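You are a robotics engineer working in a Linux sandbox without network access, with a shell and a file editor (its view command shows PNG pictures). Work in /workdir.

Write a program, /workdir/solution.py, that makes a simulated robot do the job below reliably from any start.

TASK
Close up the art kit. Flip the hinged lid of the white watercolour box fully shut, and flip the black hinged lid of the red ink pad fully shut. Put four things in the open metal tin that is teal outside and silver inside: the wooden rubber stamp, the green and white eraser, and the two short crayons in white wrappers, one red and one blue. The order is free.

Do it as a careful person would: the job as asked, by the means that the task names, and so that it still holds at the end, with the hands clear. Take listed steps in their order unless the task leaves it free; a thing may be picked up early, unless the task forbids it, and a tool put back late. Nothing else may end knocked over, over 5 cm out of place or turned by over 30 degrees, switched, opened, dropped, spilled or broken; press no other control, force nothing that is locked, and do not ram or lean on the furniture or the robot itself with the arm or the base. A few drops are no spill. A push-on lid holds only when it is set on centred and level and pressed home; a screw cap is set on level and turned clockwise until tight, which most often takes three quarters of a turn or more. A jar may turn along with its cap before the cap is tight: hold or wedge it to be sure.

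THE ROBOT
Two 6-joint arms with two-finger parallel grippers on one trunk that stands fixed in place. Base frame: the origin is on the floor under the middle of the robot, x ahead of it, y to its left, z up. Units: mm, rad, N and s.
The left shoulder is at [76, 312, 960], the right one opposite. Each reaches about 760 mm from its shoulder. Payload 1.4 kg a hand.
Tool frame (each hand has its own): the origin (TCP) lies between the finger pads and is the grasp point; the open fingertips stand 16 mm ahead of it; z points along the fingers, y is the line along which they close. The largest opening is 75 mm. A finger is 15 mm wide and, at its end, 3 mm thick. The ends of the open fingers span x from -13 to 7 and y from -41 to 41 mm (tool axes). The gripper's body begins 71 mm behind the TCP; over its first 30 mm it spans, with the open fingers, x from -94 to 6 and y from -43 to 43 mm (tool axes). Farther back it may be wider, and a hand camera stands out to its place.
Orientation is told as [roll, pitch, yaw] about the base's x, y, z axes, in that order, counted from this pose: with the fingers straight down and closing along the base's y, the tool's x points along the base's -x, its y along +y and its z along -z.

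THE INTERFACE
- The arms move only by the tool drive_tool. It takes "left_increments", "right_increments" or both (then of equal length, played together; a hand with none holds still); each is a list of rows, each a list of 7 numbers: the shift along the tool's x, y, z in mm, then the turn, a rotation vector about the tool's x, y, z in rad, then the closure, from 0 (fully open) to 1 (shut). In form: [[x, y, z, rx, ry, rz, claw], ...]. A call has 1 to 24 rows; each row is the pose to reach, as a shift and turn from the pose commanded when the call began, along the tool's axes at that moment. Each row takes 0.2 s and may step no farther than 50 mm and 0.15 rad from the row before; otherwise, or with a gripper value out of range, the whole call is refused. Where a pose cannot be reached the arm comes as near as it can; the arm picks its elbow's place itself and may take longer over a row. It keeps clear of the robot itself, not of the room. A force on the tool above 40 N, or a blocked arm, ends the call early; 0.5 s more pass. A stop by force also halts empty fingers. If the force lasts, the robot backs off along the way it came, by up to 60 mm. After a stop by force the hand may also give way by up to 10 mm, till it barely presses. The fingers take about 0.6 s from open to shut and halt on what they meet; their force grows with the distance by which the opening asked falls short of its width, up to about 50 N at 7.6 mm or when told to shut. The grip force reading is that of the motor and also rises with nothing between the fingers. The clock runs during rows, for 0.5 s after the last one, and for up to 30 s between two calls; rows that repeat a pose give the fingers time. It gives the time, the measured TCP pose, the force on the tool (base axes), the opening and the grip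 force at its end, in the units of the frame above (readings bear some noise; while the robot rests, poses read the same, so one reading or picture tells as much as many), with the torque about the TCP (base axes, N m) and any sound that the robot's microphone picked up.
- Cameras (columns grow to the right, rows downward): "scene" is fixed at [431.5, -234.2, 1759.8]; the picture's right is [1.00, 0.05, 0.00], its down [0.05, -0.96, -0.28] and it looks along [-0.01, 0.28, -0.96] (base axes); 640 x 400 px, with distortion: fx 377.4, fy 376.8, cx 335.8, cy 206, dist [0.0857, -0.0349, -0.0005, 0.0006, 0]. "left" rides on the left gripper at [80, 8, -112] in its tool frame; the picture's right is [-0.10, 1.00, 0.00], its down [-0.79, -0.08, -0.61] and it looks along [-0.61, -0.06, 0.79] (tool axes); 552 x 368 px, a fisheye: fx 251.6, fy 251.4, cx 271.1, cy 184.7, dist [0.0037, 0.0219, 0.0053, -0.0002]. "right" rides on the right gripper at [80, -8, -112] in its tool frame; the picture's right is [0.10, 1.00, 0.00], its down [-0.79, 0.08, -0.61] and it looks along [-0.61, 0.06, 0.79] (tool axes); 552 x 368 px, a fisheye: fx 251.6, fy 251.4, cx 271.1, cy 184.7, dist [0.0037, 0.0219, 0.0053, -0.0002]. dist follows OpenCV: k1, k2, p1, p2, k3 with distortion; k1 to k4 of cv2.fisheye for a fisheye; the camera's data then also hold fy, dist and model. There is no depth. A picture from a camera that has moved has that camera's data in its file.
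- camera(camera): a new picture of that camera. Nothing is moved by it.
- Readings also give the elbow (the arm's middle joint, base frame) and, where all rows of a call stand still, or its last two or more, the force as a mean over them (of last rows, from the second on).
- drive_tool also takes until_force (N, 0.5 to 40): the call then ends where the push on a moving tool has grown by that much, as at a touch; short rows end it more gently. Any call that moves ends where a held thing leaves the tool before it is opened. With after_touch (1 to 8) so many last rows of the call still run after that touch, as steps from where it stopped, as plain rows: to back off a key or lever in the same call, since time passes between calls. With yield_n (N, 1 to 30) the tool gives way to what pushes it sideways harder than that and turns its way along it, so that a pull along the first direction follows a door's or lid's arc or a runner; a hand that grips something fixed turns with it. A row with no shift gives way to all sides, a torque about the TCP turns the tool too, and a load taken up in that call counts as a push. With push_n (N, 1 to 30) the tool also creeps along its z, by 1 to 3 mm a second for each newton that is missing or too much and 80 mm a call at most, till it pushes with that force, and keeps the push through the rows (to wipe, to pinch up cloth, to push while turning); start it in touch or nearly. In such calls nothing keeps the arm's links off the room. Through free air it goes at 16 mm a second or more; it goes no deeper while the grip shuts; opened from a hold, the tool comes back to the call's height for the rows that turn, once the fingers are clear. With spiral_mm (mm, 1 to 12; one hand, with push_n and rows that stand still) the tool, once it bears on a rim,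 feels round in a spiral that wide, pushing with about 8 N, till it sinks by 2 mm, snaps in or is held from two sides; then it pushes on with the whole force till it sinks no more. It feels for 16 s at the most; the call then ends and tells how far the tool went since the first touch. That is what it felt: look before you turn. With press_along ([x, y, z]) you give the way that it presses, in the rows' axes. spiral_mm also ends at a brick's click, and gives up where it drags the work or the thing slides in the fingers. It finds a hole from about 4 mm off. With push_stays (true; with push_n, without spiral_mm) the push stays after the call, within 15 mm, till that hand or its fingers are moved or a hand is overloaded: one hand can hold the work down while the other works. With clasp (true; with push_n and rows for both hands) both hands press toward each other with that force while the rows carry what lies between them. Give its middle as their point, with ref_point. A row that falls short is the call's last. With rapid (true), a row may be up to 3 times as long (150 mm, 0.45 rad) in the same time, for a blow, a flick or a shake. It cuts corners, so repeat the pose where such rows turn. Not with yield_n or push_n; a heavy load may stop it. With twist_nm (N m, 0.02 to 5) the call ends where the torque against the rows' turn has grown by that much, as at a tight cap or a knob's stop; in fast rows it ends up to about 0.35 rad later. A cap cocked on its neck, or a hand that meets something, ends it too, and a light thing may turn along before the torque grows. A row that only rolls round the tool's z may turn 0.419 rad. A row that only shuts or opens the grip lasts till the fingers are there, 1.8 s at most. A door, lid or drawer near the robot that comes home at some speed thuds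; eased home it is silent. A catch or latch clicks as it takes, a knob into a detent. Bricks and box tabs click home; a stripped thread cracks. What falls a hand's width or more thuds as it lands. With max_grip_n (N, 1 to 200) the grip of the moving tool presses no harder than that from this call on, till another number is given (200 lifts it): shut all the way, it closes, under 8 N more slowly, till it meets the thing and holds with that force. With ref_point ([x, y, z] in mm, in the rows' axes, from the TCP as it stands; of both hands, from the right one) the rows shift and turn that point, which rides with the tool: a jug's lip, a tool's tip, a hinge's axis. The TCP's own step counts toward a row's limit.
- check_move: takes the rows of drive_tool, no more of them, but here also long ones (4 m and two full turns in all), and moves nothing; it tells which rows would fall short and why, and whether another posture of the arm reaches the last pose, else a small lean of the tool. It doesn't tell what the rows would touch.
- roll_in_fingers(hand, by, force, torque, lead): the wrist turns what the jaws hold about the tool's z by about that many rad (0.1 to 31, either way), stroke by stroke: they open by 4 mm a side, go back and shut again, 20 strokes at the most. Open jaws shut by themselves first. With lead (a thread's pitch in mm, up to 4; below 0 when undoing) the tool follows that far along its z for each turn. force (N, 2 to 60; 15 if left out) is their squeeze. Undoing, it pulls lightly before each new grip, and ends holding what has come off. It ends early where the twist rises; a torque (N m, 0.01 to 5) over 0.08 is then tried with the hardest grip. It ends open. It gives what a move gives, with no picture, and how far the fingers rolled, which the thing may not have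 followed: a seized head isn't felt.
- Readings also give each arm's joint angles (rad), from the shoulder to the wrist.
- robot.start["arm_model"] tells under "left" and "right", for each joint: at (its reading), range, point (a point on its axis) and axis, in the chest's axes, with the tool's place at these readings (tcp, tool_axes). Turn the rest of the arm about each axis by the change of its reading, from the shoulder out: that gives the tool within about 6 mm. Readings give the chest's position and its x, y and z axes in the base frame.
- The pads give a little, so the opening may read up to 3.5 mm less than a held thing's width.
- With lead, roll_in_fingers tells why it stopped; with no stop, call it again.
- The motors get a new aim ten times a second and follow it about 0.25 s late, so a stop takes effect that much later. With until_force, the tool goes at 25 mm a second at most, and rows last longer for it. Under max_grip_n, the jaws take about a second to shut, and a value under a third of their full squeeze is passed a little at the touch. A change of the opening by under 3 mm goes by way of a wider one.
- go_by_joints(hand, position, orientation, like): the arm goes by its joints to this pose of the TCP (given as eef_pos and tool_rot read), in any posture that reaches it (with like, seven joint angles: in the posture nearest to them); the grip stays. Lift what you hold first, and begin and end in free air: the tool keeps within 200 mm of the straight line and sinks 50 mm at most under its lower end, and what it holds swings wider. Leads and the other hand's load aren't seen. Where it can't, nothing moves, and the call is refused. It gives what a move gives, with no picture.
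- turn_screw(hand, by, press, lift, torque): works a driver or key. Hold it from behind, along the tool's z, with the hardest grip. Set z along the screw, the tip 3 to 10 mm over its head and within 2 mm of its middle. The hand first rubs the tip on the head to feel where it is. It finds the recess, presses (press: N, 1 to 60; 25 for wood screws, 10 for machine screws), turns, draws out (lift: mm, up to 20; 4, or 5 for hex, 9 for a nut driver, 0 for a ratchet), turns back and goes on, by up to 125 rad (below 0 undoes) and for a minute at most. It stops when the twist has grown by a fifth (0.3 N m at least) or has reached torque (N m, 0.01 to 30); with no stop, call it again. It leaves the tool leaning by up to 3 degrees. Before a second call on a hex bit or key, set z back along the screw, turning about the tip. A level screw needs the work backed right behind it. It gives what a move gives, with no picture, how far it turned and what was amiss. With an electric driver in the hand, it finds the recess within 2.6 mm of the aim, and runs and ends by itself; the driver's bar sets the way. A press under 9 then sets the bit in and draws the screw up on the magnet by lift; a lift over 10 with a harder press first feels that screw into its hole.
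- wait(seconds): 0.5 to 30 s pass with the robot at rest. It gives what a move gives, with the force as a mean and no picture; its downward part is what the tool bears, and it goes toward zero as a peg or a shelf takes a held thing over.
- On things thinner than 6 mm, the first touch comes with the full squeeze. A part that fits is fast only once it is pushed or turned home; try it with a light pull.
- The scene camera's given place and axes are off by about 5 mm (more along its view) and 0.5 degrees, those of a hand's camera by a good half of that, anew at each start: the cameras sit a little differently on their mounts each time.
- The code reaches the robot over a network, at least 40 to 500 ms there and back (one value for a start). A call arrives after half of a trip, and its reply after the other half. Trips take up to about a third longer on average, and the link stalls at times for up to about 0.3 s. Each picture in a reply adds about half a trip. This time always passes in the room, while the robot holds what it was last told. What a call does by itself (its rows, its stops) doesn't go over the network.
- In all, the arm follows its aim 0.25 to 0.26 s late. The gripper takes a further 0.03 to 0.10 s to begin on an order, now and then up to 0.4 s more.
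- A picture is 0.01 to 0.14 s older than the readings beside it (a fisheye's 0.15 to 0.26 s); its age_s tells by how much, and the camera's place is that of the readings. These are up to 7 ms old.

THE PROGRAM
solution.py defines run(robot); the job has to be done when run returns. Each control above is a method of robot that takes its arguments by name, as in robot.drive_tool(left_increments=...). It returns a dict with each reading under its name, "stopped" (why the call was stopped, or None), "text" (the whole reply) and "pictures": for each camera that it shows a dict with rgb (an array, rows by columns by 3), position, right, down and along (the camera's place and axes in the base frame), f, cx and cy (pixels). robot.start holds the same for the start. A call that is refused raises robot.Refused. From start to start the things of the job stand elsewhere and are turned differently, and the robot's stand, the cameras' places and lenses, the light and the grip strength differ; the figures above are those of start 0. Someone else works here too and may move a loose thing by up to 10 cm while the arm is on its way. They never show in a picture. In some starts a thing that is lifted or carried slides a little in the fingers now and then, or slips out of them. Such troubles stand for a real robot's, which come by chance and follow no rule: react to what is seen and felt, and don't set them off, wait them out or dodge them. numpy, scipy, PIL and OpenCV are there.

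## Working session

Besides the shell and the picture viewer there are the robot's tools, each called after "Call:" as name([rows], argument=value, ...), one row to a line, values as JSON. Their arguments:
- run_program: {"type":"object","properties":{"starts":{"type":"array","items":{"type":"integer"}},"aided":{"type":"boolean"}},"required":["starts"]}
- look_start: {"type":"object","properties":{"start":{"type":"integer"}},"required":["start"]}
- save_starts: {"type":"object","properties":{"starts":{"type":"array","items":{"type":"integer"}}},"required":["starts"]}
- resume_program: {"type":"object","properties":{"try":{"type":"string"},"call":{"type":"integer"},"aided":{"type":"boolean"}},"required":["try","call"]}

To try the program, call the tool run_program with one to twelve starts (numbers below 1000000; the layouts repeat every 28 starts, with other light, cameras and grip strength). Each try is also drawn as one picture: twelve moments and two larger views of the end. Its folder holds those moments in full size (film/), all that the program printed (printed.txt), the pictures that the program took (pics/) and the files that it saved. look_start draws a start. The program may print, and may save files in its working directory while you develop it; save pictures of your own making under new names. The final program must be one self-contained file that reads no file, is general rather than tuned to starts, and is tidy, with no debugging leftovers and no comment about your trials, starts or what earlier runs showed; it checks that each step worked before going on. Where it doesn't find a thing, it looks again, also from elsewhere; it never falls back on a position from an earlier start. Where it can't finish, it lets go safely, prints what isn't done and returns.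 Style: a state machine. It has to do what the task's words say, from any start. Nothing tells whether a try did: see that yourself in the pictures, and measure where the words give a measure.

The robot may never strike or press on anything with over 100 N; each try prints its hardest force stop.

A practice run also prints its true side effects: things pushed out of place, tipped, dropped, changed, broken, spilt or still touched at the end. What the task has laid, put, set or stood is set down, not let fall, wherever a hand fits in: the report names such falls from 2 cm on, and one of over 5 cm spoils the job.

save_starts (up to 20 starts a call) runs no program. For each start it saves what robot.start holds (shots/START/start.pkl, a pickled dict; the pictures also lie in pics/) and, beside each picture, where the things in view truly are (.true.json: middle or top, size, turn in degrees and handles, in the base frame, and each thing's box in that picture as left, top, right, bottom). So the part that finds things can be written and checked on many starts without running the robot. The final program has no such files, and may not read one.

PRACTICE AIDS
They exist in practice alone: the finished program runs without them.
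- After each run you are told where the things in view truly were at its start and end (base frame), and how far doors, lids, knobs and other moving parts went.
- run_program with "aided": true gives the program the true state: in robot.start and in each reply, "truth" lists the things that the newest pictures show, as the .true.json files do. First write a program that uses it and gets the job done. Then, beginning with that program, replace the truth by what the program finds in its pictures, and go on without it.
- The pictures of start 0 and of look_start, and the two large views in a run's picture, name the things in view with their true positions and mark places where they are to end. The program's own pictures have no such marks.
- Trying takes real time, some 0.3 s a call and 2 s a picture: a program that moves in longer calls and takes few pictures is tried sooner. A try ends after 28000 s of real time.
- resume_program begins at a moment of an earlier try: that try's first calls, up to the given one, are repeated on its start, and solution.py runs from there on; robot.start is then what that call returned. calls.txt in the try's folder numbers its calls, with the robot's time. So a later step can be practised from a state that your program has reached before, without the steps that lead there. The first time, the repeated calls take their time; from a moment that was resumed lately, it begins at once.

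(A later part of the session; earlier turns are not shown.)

Call:
run_program(starts=[45,37,39,40,41,42,46,47,48,49], aided=true)

```text
start 45: the program ran to its end; ended at 285 s after 130 calls; force stops 0; side effects: none; picture: runs/017_start45/film.png
truly, at the start (base frame, mm): paint box lid middle [579.0, 270.0, 792.0], turned to 95.0 degrees (shut 0.0, open 180.0); ink pad lid middle [580.0, -258.0, 793.0], turned to 100.1 degrees (shut 0.0, open 180.0); rubber stamp middle [417.0, 204.0, 784.0], turned -43.0 degrees; tin top [520.0, 0.0, 754.0], turned -90.0 degrees; eraser middle [400.0, -207.0, 756.0], turned 57.0 degrees; crayon middle [408.0, 454.0, 754.0], turned -61.0 degrees; crayon middle [384.0, -66.0, 754.0], turned -81.0 degrees; pencil tin middle [520.0, 0.0, 778.0], turned -90.0 degrees; box of watercolours middle [536.0, 270.0, 756.0], turned -90.0 degrees
truly, at the end (base frame, mm): paint box lid middle [537.0, 270.0, 764.0], turned to -0.0 degrees (shut 0.0, open 180.0); ink pad lid middle [583.0, -309.0, 764.0], turned to -0.0 degrees (shut 0.0, open 180.0); rubber stamp middle [474.0, 58.0, 788.0], turned -68.0 degrees; tin top [520.0, 0.0, 754.0], turned -90.0 degrees; eraser middle [536.0, 0.0, 760.0], turned 45.0 degrees; crayon middle [487.0, -31.0, 758.0], turned -45.0 degrees; crayon middle [564.0, -65.0, 758.0], turned -136.0 degrees
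truly, parts that move: paint box lid turns from 0 (shut) to 180 (open) degrees: 95 at the start, -0 to 95 on the way, -0 at the end; ink pad lid turns from 0 (shut) to 180 (open) degrees: 100.1 at the start, -0 to 100.1 on the way, -0 at the end; binder clip's jaw turns from 0 (shut) to 40 (open) degrees: -0 at the start, -0 to -0 on the way, -0 at the end; swatch book cover turns from 0 (shut) to 185 (open) degrees: -0 at the start, -0 to -0 on the way, -0 at the end

start 37: the program ran to its end; ended at 295 s after 134 calls; force stops 0; side effects: none; picture: runs/017_start37/film.png
truly, at the start (base frame, mm): paint box lid middle [629.0, 270.0, 792.0], turned to 95.0 degrees (shut 0.0, open 180.0); ink pad lid middle [630.0, -258.0, 793.0], turned to 100.1 degrees (shut 0.0, open 180.0); rubber stamp middle [441.0, 328.0, 784.0], turned -116.0 degrees; tin top [562.0, 14.0, 754.0], turned 172.0 degrees; eraser middle [532.0, -209.0, 756.0], turned -180.0 degrees; crayon middle [486.0, 440.0, 754.0], turned 106.0 degrees; crayon middle [512.0, -320.0, 754.0], turned 114.0 degrees; pencil tin middle [562.0, 14.0, 778.0], turned 172.0 degrees; box of watercolours middle [586.0, 270.0, 756.0], turned -90.0 degrees
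truly, at the end (base frame, mm): paint box lid middle [587.0, 270.0, 764.0], turned to -0.0 degrees (shut 0.0, open 180.0); ink pad lid middle [631.0, -310.0, 764.0], turned to -0.0 degrees (shut 0.0, open 180.0); rubber stamp middle [505.0, 64.0, 788.0], turned 171.0 degrees; tin top [562.0, 14.0, 754.0], turned 172.0 degrees; eraser middle [554.0, -12.0, 760.0], turned -143.0 degrees; crayon middle [494.0, -7.0, 758.0], turned -76.0 degrees; crayon middle [593.0, -21.0, 758.0], turned -143.0 degrees
truly, parts that move: paint box lid turns from 0 (shut) to 180 (open) degrees: 95 at the start, -0 to 95 on the way, -0 at the end; ink pad lid turns from 0 (shut) to 180 (open) degrees: 100.1 at the start, -0 to 100.1 on the way, -0 at the end; swatch book cover turns from 0 (shut) to 185 (open) degrees: -0 at the start, -0 to -0 on the way, -0 at the end

start 39: the program ran to its end; ended at 257 s after 129 calls; force stops 0; side effects: none; picture: runs/017_start39/film.png
truly, at the start (base frame, mm): paint box lid middle [579.0, 220.0, 792.0], turned to 95.0 degrees (shut 0.0, open 180.0); ink pad lid middle [580.0, -308.0, 793.0], turned to 100.1 degrees (shut 0.0, open 180.0); rubber stamp middle [457.0, 183.0, 784.0], turned -51.0 degrees; tin top [507.0, -62.0, 754.0], turned -94.0 degrees; eraser middle [431.0, -263.0, 756.0], turned -53.0 degrees; crayon middle [402.0, 279.0, 754.0], turned -122.0 degrees; crayon middle [425.0, -347.0, 754.0], turned -178.0 degrees; pencil tin middle [507.0, -62.0, 778.0], turned -94.0 degrees; ink pad middle [580.0, -356.0, 756.0], turned 0.0 degrees; mulberry pencil middle [666.0, -22.0, 754.0], turned -91.0 degrees; tangerine pencil middle [676.0, -346.0, 754.0], turned -88.0 degrees; box of watercolours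 middle [536.0, 220.0, 756.0], turned -90.0 degrees; magenta pencil middle [702.0, -338.0, 754.0], turned -91.0 degrees; fuchsia pencil middle [686.0, -6.0, 754.0], turned -89.0 degrees
truly, at the end (base frame, mm): paint box lid middle [538.0, 220.0, 764.0], turned to -0.0 degrees (shut 0.0, open 180.0); ink pad lid middle [582.0, -358.0, 764.0], turned to -0.0 degrees (shut 0.0, open 180.0); rubber stamp middle [466.0, -3.0, 788.0], turned -94.0 degrees; tin top [507.0, -62.0, 754.0], turned -94.0 degrees; eraser middle [458.0, -104.0, 760.0], turned 19.0 degrees; crayon middle [530.0, -9.0, 758.0], turned 153.0 degrees; crayon middle [510.0, -120.0, 758.0], turned -138.0 degrees
truly, parts that move: paint box lid turns from 0 (shut) to 180 (open) degrees: 95 at the start, -0 to 95 on the way, -0 at the end; ink pad lid turns from 0 (shut) to 180 (open) degrees: 100.1 at the start, -0 to 100.1 on the way, -0 at the end; swatch book cover turns from 0 (shut) to 185 (open) degrees: -0 at the start, -0 to -0 on the way, -0 at the end

start 40: the program ran to its end; ended at 233 s after 125 calls; force stops 0; side effects: none; picture: runs/017_start40/film.png
truly, at the start (base frame, mm): paint box lid middle [579.0, 220.0, 792.0], turned to 95.0 degrees (shut 0.0, open 180.0); ink pad lid middle [580.0, -308.0, 793.0], turned to 100.1 degrees (shut 0.0, open 180.0); rubber stamp middle [413.0, 109.0, 784.0], turned 66.0 degrees; tin top [520.0, -50.0, 754.0], turned -90.0 degrees; eraser middle [456.0, -218.0, 756.0], turned -106.0 degrees; crayon middle [461.0, 379.0, 754.0], turned -104.0 degrees; crayon middle [419.0, -372.0, 754.0], turned 99.0 degrees; pencil tin middle [520.0, -50.0, 778.0], turned -90.0 degrees; box of watercolours middle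 [536.0, 220.0, 756.0], turned -90.0 degrees; ink pad middle [580.0, -356.0, 756.0], turned 0.0 degrees
truly, at the end (base frame, mm): paint box lid middle [536.0, 220.0, 764.0], turned to -0.0 degrees (shut 0.0, open 180.0); ink pad lid middle [581.0, -358.0, 764.0], turned to -0.0 degrees (shut 0.0, open 180.0); rubber stamp middle [478.0, 8.0, 788.0], turned 90.0 degrees; tin top [520.0, -51.0, 754.0], turned -90.0 degrees; eraser middle [476.0, -107.0, 760.0], turned -179.0 degrees; crayon middle [553.0, 6.0, 758.0], turned 157.0 degrees; crayon middle [515.0, -62.0, 758.0], turned -180.0 degrees
truly, parts that move: paint box lid turns from 0 (shut) to 180 (open) degrees: 95 at the start, -0 to 95 on the way, -0 at the end; ink pad lid turns from 0 (shut) to 180 (open) degrees: 100.1 at the start, -0 to 100.1 on the way, -0 at the end; swatch book cover turns from 0 (shut) to 185 (open) degrees: -0 at the start, -0 to -0 on the way, -0 at the end

start 41: the program ran to its end; ended at 256 s after 125 calls; force stops 0; side effects: none; picture: runs/017_start41/film.png
truly, at the start (base frame, mm): paint box lid middle [579.0, 270.0, 792.0], turned to 95.0 degrees (shut 0.0, open 180.0); ink pad lid middle [580.0, -258.0, 793.0], turned to 100.1 degrees (shut 0.0, open 180.0); rubber stamp middle [473.0, 151.0, 784.0], turned 157.0 degrees; tin top [467.0, -13.0, 754.0], turned -83.0 degrees; eraser middle [475.0, -310.0, 756.0], turned 144.0 degrees; crayon middle [417.0, 322.0, 754.0], turned 39.0 degrees; crayon middle [514.0, -221.0, 754.0], turned 165.0 degrees; pencil tin middle [467.0, -13.0, 778.0], turned -83.0 degrees; box of watercolours middle [536.0, 270.0, 756.0], turned -90.0 degrees; ink pad middle [580.0, -306.0, 756.0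], turned 0.0 degrees
truly, at the end (base frame, mm): paint box lid middle [537.0, 270.0, 764.0], turned to -0.0 degrees (shut 0.0, open 180.0); ink pad lid middle [581.0, -309.0, 764.0], turned to -0.0 degrees (shut 0.0, open 180.0); rubber stamp middle [417.0, 41.0, 788.0], turned 52.0 degrees; tin top [467.0, -13.0, 754.0], turned -83.0 degrees; eraser middle [481.0, -8.0, 760.0], turned -150.0 degrees; crayon middle [424.0, -31.0, 758.0], turned -38.0 degrees; crayon middle [484.0, -72.0, 758.0], turned -150.0 degrees
truly, parts that move: paint box lid turns from 0 (shut) to 180 (open) degrees: 95 at the start, -0 to 95 on the way, -0 at the end; ink pad lid turns from 0 (shut) to 180 (open) degrees: 100.1 at the start, -0 to 100.1 on the way, -0 at the end; swatch book cover turns from 0 (shut) to 185 (open) degrees: -0 at the start, -0 to -0 on the way, -0 at the end

start 42: the program ran to its end; ended at 233 s after 132 calls; force stops 0; side effects: none; picture: runs/017_start42/film.png
truly, at the start (base frame, mm): paint box lid middle [579.0, 270.0, 792.0], turned to 95.0 degrees (shut 0.0, open 180.0); ink pad lid middle [580.0, -258.0, 793.0], turned to 100.1 degrees (shut 0.0, open 180.0); rubber stamp middle [401.0, 296.0, 784.0], turned 159.0 degrees; tin top [487.0, 26.0, 754.0], turned -64.0 degrees; eraser middle [463.0, -165.0, 756.0], turned -16.0 degrees; crayon middle [438.0, 437.0, 754.0], turned -127.0 degrees; crayon middle [465.0, -288.0, 754.0], turned 36.0 degrees; pencil tin middle [487.0, 26.0, 778.0], turned -64.0 degrees; ink pad middle [580.0, -306.0, 756.0], turned 0.0 degrees; box of watercolours middle [536.0, 270.0, 756.0], turned -90.0 degrees; mulberry pencil middle [666.0, 28.0, 754.0], turned -91.0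 degrees
truly, at the end (base frame, mm): paint box lid middle [536.0, 270.0, 764.0], turned to -0.0 degrees (shut 0.0, open 180.0); ink pad lid middle [581.0, -308.0, 764.0], turned to -0.0 degrees (shut 0.0, open 180.0); rubber stamp middle [426.0, 65.0, 788.0], turned 115.0 degrees; tin top [486.0, 25.0, 754.0], turned -64.0 degrees; eraser middle [457.0, -9.0, 760.0], turned -63.0 degrees; crayon middle [490.0, 83.0, 758.0], turned 161.0 degrees; crayon middle [522.0, -22.0, 758.0], turned 50.0 degrees
truly, parts that move: paint box lid turns from 0 (shut) to 180 (open) degrees: 95 at the start, -0 to 95 on the way, -0 at the end; ink pad lid turns from 0 (shut) to 180 (open) degrees: 100.1 at the start, -0 to 100.1 on the way, -0 at the end; swatch book cover turns from 0 (shut) to 185 (open) degrees: -0 at the start, -0 to -0 on the way, -0 at the end

start 46: the program ran to its end; ended at 267 s after 143 calls; force stops 0; side effects: none; picture: runs/017_start46/film.png
truly, at the start (base frame, mm): paint box lid middle [579.0, 320.0, 792.0], turned to 95.0 degrees (shut 0.0, open 180.0); ink pad lid middle [580.0, -208.0, 793.0], turned to 100.1 degrees (shut 0.0, open 180.0); rubber stamp middle [406.0, 233.0, 784.0], turned 164.0 degrees; tin top [499.0, 76.0, 754.0], turned 4.0 degrees; eraser middle [523.0, -153.0, 756.0], turned -36.0 degrees; crayon middle [446.0, 328.0, 754.0], turned 138.0 degrees; crayon middle [398.0, -130.0, 754.0], turned -51.0 degrees; pencil tin middle [499.0, 76.0, 778.0], turned 4.0 degrees; box of watercolours middle [536.0, 320.0, 756.0], turned -90.0 degrees; ink pad middle [580.0, -256.0, 756.0], turned 0.0 degrees
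truly, at the end (base frame, mm): paint box lid middle [536.0, 320.0, 764.0], turned to -0.0 degrees (shut 0.0, open 180.0); ink pad lid middle [582.0, -258.0, 764.0], turned to -0.0 degrees (shut 0.0, open 180.0); rubber stamp middle [439.0, 113.0, 788.0], turned 161.0 degrees; tin top [499.0, 76.0, 754.0], turned 4.0 degrees; eraser middle [499.0, 51.0, 760.0], turned 26.0 degrees; crayon middle [438.0, 46.0, 758.0], turned 116.0 degrees; crayon middle [559.0, 53.0, 758.0], turned 48.0 degrees
truly, parts that move: paint box lid turns from 0 (shut) to 180 (open) degrees: 95 at the start, -0 to 95 on the way, -0 at the end; ink pad lid turns from 0 (shut) to 180 (open) degrees: 100.1 at the start, -0 to 100.1 on the way, -0 at the end; swatch book cover turns from 0 (shut) to 185 (open) degrees: -0 at the start, -0 to -0 on the way, -0 at the end

start 47: the program ran to its end; ended at 237 s after 127 calls; force stops 0; side effects: none; picture: runs/017_start47/film.png
truly, at the start (base frame, mm): paint box lid middle [579.0, 220.0, 792.0], turned to 95.0 degrees (shut 0.0, open 180.0); ink pad lid middle [580.0, -308.0, 793.0], turned to 100.1 degrees (shut 0.0, open 180.0); rubber stamp middle [413.0, 203.0, 784.0], turned -169.0 degrees; tin top [514.0, -41.0, 754.0], turned 168.0 degrees; eraser middle [588.0, -242.0, 756.0], turned 34.0 degrees; crayon middle [464.0, 319.0, 754.0], turned 78.0 degrees; crayon middle [456.0, -382.0, 754.0], turned -131.0 degrees; pencil tin middle [514.0, -41.0, 778.0], turned 168.0 degrees; ink pad middle [580.0, -356.0, 756.0], turned 0.0 degrees; box of watercolours middle [536.0, 220.0, 756.0], turned -90.0 degrees; tangerine pencil middle [676.0, -346.0, 754.0], turned -88.0 degrees; mulberry pencil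 middle [666.0, -22.0, 754.0], turned -91.0 degrees; magenta pencil middle [702.0, -338.0, 754.0], turned -91.0 degrees
truly, at the end (base frame, mm): paint box lid middle [536.0, 220.0, 764.0], turned to -0.0 degrees (shut 0.0, open 180.0); ink pad lid middle [582.0, -358.0, 764.0], turned to -0.0 degrees (shut 0.0, open 180.0); rubber stamp middle [467.0, 15.0, 788.0], turned 170.0 degrees; tin top [514.0, -41.0, 754.0], turned 168.0 degrees; eraser middle [510.0, -52.0, 760.0], turned 34.0 degrees; crayon middle [456.0, -59.0, 758.0], turned -56.0 degrees; crayon middle [531.0, -86.0, 758.0], turned -146.0 degrees
truly, parts that move: paint box lid turns from 0 (shut) to 180 (open) degrees: 95 at the start, -0 to 95 on the way, -0 at the end; ink pad lid turns from 0 (shut) to 180 (open) degrees: 100.1 at the start, -0 to 100.1 on the way, -0 at the end; swatch book cover turns from 0 (shut) to 185 (open) degrees: -0 at the start, -0 to -0 on the way, -0 at the end

start 48: the program ran to its end; ended at 296 s after 137 calls; force stops 0; side effects: none; picture: runs/017_start48/film.png
truly, at the start (base frame, mm): paint box lid middle [629.0, 270.0, 792.0], turned to 95.0 degrees (shut 0.0, open 180.0); ink pad lid middle [630.0, -258.0, 793.0], turned to 100.1 degrees (shut 0.0, open 180.0); rubber stamp middle [512.0, 185.0, 784.0], turned -123.0 degrees; tin top [521.0, -33.0, 754.0], turned 1.0 degrees; eraser middle [532.0, -191.0, 756.0], turned 27.0 degrees; crayon middle [469.0, 414.0, 754.0], turned 177.0 degrees; crayon middle [456.0, -330.0, 754.0], turned -163.0 degrees; pencil tin middle [521.0, -33.0, 778.0], turned 1.0 degrees; ink pad middle [630.0, -306.0, 756.0], turned 0.0 degrees; box of watercolours middle [586.0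, 270.0, 756.0], turned -90.0 degrees
truly, at the end (base frame, mm): paint box lid middle [587.0, 270.0, 764.0], turned to -0.0 degrees (shut 0.0, open 180.0); ink pad lid middle [631.0, -309.0, 764.0], turned to -0.0 degrees (shut 0.0, open 180.0); rubber stamp middle [459.0, 8.0, 788.0], turned -156.0 degrees; tin top [521.0, -33.0, 754.0], turned 1.0 degrees; eraser middle [536.0, -61.0, 760.0], turned 23.0 degrees; crayon middle [470.0, -79.0, 758.0], turned 136.0 degrees; crayon middle [528.0, -20.0, 758.0], turned -156.0 degrees
truly, parts that move: paint box lid turns from 0 (shut) to 180 (open) degrees: 95 at the start, -0 to 95 on the way, -0 at the end; ink pad lid turns from 0 (shut) to 180 (open) degrees: 100.1 at the start, -0 to 100.1 on the way, -0 at the end; swatch book cover turns from 0 (shut) to 185 (open) degrees: -0 at the start, -0 to -0 on the way, -0 at the end

start 49: the program ran to its end; ended at 267 s after 139 calls; force stops 0; side effects: none; picture: runs/017_start49/film.png
truly, at the start (base frame, mm): paint box lid middle [579.0, 220.0, 792.0], turned to 95.0 degrees (shut 0.0, open 180.0); ink pad lid middle [580.0, -308.0, 793.0], turned to 100.1 degrees (shut 0.0, open 180.0); rubber stamp middle [450.0, 241.0, 784.0], turned 42.0 degrees; tin top [501.0, -23.0, 754.0], turned -4.0 degrees; eraser middle [545.0, -168.0, 756.0], turned 178.0 degrees; crayon middle [417.0, 377.0, 754.0], turned 93.0 degrees; crayon middle [498.0, -267.0, 754.0], turned 78.0 degrees; pencil tin middle [501.0, -23.0, 778.0], turned -4.0 degrees; box of watercolours middle [536.0, 220.0, 756.0], turned -90.0 degrees; ink pad middle [580.0, -356.0, 756.0], turned 0.0 degrees; mulberry pencil middle [666.0, -22.0, 754.0], turned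 -91.0 degrees
truly, at the end (base frame, mm): paint box lid middle [536.0, 220.0, 764.0], turned to -0.0 degrees (shut 0.0, open 180.0); ink pad lid middle [585.0, -361.0, 764.0], turned to -0.0 degrees (shut 0.0, open 180.0); rubber stamp middle [443.0, 25.0, 788.0], turned -4.0 degrees; tin top [501.0, -23.0, 754.0], turned -4.0 degrees; eraser middle [499.0, -37.0, 760.0], turned -162.0 degrees; crayon middle [437.0, -47.0, 758.0], turned -49.0 degrees; crayon middle [555.0, -59.0, 758.0], turned 41.0 degrees
truly, parts that move: paint box lid turns from 0 (shut) to 180 (open) degrees: 95 at the start, -0 to 95 on the way, -0 at the end; ink pad lid turns from 0 (shut) to 180 (open) degrees: 100.1 at the start, -0 to 100.1 on the way, -0 at the end; swatch book cover turns from 0 (shut) to 185 (open) degrees: -0 at the start, -0 to -0 on the way, -0 at the end
```

```bash
cd /workdir; python3 dev/sm.py 017 | cut -c1-900
```

```text
== 017_start37

stamp@3: sta .99(9,1) sta .99(9,1) g[-10 0 35.] w21.8 T-1.6 sta .99(12,-4)
paint @26: pai .99(8,1) {thud} T3.6
blue c@40: blu 1(8,2) blu 1(8,2) g[-20 0 106.7] T2.2 w6.6 T0.5 blu 1(13,-2)
ink pa@67: ink .99(18,-5) fl.83 {thud} T-1.2
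eraser@81: era 1(14,-3) era .99(15,-3) era 1(14,-3) era 1(13,-3) g[-20 0 1.8] T-0.2 w21.4 T3.3 era 1(12,-3)
red cr@110: red .96(18,-10) red .97(18,-10) g[-30 0 -66.8] T-0.8 w7.0 T2.0 red 1(16,2) END t=294 cpu=40 {Both lids are shut and all four things are in the tin.} {}
== 017_start39

stamp@3: sta .99(-2,1) sta .99(-2,1) g[-10 0 9.2] w21.8 T-2.8 sta .99(-2,1)
paint @26: pai .99(-4,1) {thud} T1.3
blue c@40: blu 1(1,5) blu 1(1,5) g[-20 0 57.8] T1.9 w6.7 T3.2 blu .94(4,0)
ink pa@64: ink .98(0,-1) fl.85 {thud} T-0.2
eraser@78: era 1(-2,1) era 1(-2,1) g[-10 0 -52.5] T0.7 w21.5 T-0.0 era 1(0,0)
red cr@101: red 1(3,0) red 1(3,0) g[-10 0 1.9] T0.2 w6.7 T0.4 red .95(2,2) END t=257 cpu=31 {Both lids are shut and all four things are in the tin.} {}
== 017_start40

stamp@3: <mv19 sv3> sta .99(2,-13) sta .99(2,-13) g[-10 0 -54.9] w22.2 T-2.4 sta 1(0,-15)
paint @27: pai .99(0,-15) {thud} T-2.2
blue c@41: blu 1(4,-12) blu 1(4,-12) g[-20 0 75.5] T-0.6 w6.8 <mv22 sv3> T-3.2 blu .99(7,-17)
ink pa@64: ink .99(3,-17) fl.85 {thud} T-0.6
eraser@77: era 1(2,-16) era 1(1,-15) g[-20 0 74.1] T0.1 w21.3 T-0.5 era 1(2,-14)
red cr@102: red .99(2,-20) red 1(3,-20) g[-10 0 -81.7] T-1.7 w6.9 T-0.7 red .99(6,-15) END t=232 cpu=39 {Both lids are shut and all four things are in the tin.} {}
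== 017_start41

stamp@3: sta 1(-3,2) sta .99(-2,2) g[-10 -0 67.] w20.9 T-4.4 sta .99(-2,2)
paint @27: pai .99(-5,3) {thud} T6.0
blue c@41: blu 1(-3,4) blu 1(-3,4) g[-10 0 38.8] T6.9 w6.8 T5.8 blu 1(-3,2)
ink pa@65: ink .98(0,2) fl.85 {thud} T1.1
eraser@79: era 1(-1,2) era 1(-1,2) g[-10 0 -35.3] T0.9 w21.5 T3.0 era 1(-2,1)
red cr@102: red 1(2,1) red 1(2,1) g[-10 0 -14.8] T2.2 w6.7 T1.5 red .95(0,4) END t=256 cpu=32 {Both lids are shut and all four things are in the tin.} {}
== 017_start42

stamp@3: sta 1(3,-11) sta 1(3,-11) g[-10 0 9.7] w22.0 T-2.8 sta 1(3,-7)
paint @27: pai .99(0,-10) {thud} T-1.8
blue c@41: blu 1(5,-10) blu 1(4,-9) g[-10 0 52.9] T0.1 w6.6 T-1.0 blu .99(5,-8)
ink pa@66: ink .98(4,-3) fl.83 {thud} T-5.6
eraser@80: <mv2 sv8> era 1(3,-4) era 1(3,-4) g[2 0 -16.1] T-5.7 w21.3 T-7.4 era 1(3,-6)
red cr@106: red 1(5,-2) red 1(5,-2) g[-20 0 36.] T-3.9 w6.3 T-4.0 red .99(4,-6) END t=233 cpu=37 {Both lids are shut and all four things are in the tin.} {}
== 017_start45

stamp@3: sta 1(1,7) sta .99(1,8) g[-10 0 -12.1] w22.3 T-1.2 sta .99(3,9)
paint @27: pai .99(-2,9) {thud} T-0.3
blue c@40: blu 1(-1,8) blu 1(0,7) g[-20 0 -60.4] T-1.4 w6.7 T-0.2 blu 1(4,9)
ink pa@65: ink 1(6,9) fl.85 {thud} T-1.5
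eraser@79: era 1(4,8) era 1(4,8) g[-20 0 58.1] T-0.8 w21.4 T-0.6 era 1(4,9)
red cr@105: UNCAL red .99(1,13) UNCAL red .99(0,13) g[-20 -8 99.2] T-1.7 w6.4 T0.9 red .99(5,11) END t=285 cpu=49 {Both lids are shut and all four things are in the tin.} {}
== 017_start46
UNCAL UNCAL tin 1 sta .99(0,-14) pai .98(0,-13) blu 1(2,-16) ink .95 fl.76 era .98(1,-19) red .94(0,-17)
stamp@3: sta 1(-1,-13) sta 1(-1,-13) g[-10 0 -16.7] w22.1 T-1.4 sta 1(0,-15)
paint @25: pai .99(-2,-14) {thud} T-0.2
blue c@39: blu 1(3,-16) blu 1(4,-17) g[-10 0 -42.5] T-0.3 w6.8 T-0.2 blu .99(3,-18)
ink pa@63: <mv24 sv3> ink .99(4,-20) fl.84 {thud} T1.2
eraser@77: era 1(2,-17) era 1(1,-17) g[-10 -0 -36.1] T0.2 w21.4 {eraser: no free place for it} RECOVER@87 T0.9
eraser@95: era 1(2,-17) era 1(2,-17) g[-20 0 -36.8] T-0.4 w21.4 T0.7 era 1(2,-16)
red cr@119: red .97(2,-19) red 1(2,-19) g[-30 -0 -51.5] T-0.4 w6.8 <mv7 sv6> T1.4 red 1(2,-15) END t=267 cpu=36 {Both lids are shut and all four things are in the tin.} {}
== 017_start47

stamp@3: sta .99(-9,-6) sta .99(-8,-6) g[-10 0 -21.6] w21.4 T0.1 sta .99(-10,-8)
paint @27: pai .99(-11,-7) {thud} T2.5
blue c@41: blu 1(-8,-8) blu 1(-8,-8) g[-10 0 77.4] T5.6 w6.6 T6.5 blu 1(-10,-8)
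ink pa@65: ink .98(-10,-10) fl.85 {thud} T2.0
eraser@79: era 1(-12,-10) era 1(-12,-9) g[-20 0 33.8] T0.6 w21.4 T1.0 era 1(-10,-8)
red cr@102: red 1(-9,-7) red 1(-8,-6) g[-10 0 48.9] T0.9 w7.0 T0.8 red 1(-7,-6) END t=237 cpu=31 {Both lids are shut and all four things are in the tin.} {}
== 017_start48

stamp@3: sta .99(2,12) sta .99(2,12) g[-10 0 -3.5] w22.5 T-1.0 sta .97(4,13)
paint @27: pai .97(0,13) {thud} T-0.4
blue c@41: blu .99(6,12) blu .99(7,12) g[-20 0 -2.5] T-2.1 w0.0 {blue crayon: the fingers shut to 0 mm} RECOVER@49 blu .91(4,13)
blue c@52: blu .99(7,12) blu 1(7,12) g[-20 0 -2.1] T-0.6 w6.9 T-1.1 blu .99(6,9)
ink pa@77: ink 1(5,12) fl.84 {thud} T3.1
eraser@91: era 1(3,11) era 1(2,11) g[-20 0 27.3] T0.8 w21.3 T1.5 era 1(3,14)
red cr@114: red .99(9,14) red 1(9,14) g[-20 0 17.3] T1.6 w6.4 T2.5 red 1(6,14) END t=295 cpu=44 {Both lids are shut and all four things are in the tin.} {}
== 017_start49

stamp@3: sta .99(4,-6) sta .99(4,-6) g[-10 0 11.2] w22.2 T-0.4 sta .99(1,-9)
paint @26: pai .99(3,-8) {thud} T-0.5
blue c@40: blu 1(5,-6) blu 1(5,-6) g[-10 0 92.4] T0.3 w6.9 T-1.1 blu 1(2,-8)
ink pa@66: ink .99(0,-12) fl.85 {thud} T-0.8
eraser@81: era 1(1,-10) era 1(1,-8) g[-10 15 -2.2] T2.1 w0.0 {eraser: the fingers shut to 0 mm} RECOVER@89 era .92(2,-10)
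eraser@92: era 1(0,-10) era .99(0,-9) g[-10 15 -2.] T1.9 w22.6 T0.7 era 1(2,-10)
red cr@115: red 1(1,-10) red 1(1,-9) g[-20 0 76.9] T-0.3 w7.0 T2.9 red 1(2,-9) END t=267 cpu=52 {Both lids are shut and all four things are in the tin.} {}
```

```bash
cd /workdir && ls && wc -l src/*.py && cat build.sh && ls runs 2>/dev/null | tail -20
```

```text
build.sh
dev
pics
runs
shots
solution.py
src
start0
  261 src/a_shapes.py
  230 src/b_view.py
  273 src/c_arm.py
  175 src/d_plan.py
  365 src/e_job.py
  123 src/z_debug.py
 1427 total
#!/bin/sh
cd /workdir
cat src/a_shapes.py src/b_view.py src/c_arm.py src/d_plan.py src/e_job.py > solution.py
cp solution.py dev/core.py
[ "$1" = final ] || cat src/z_debug.py >> solution.py
python3 -c "import ast;ast.parse(open('solution.py').read())" && wc -l solution.py
012_start5
013_start1
014_start2
015_start8
016_start32
016_start34
016_start38
016_start44
016_start45
016_start54
017_start37
017_start39
017_start40
017_start41
017_start42
017_start45
017_start46
017_start47
017_start48
017_start49
```

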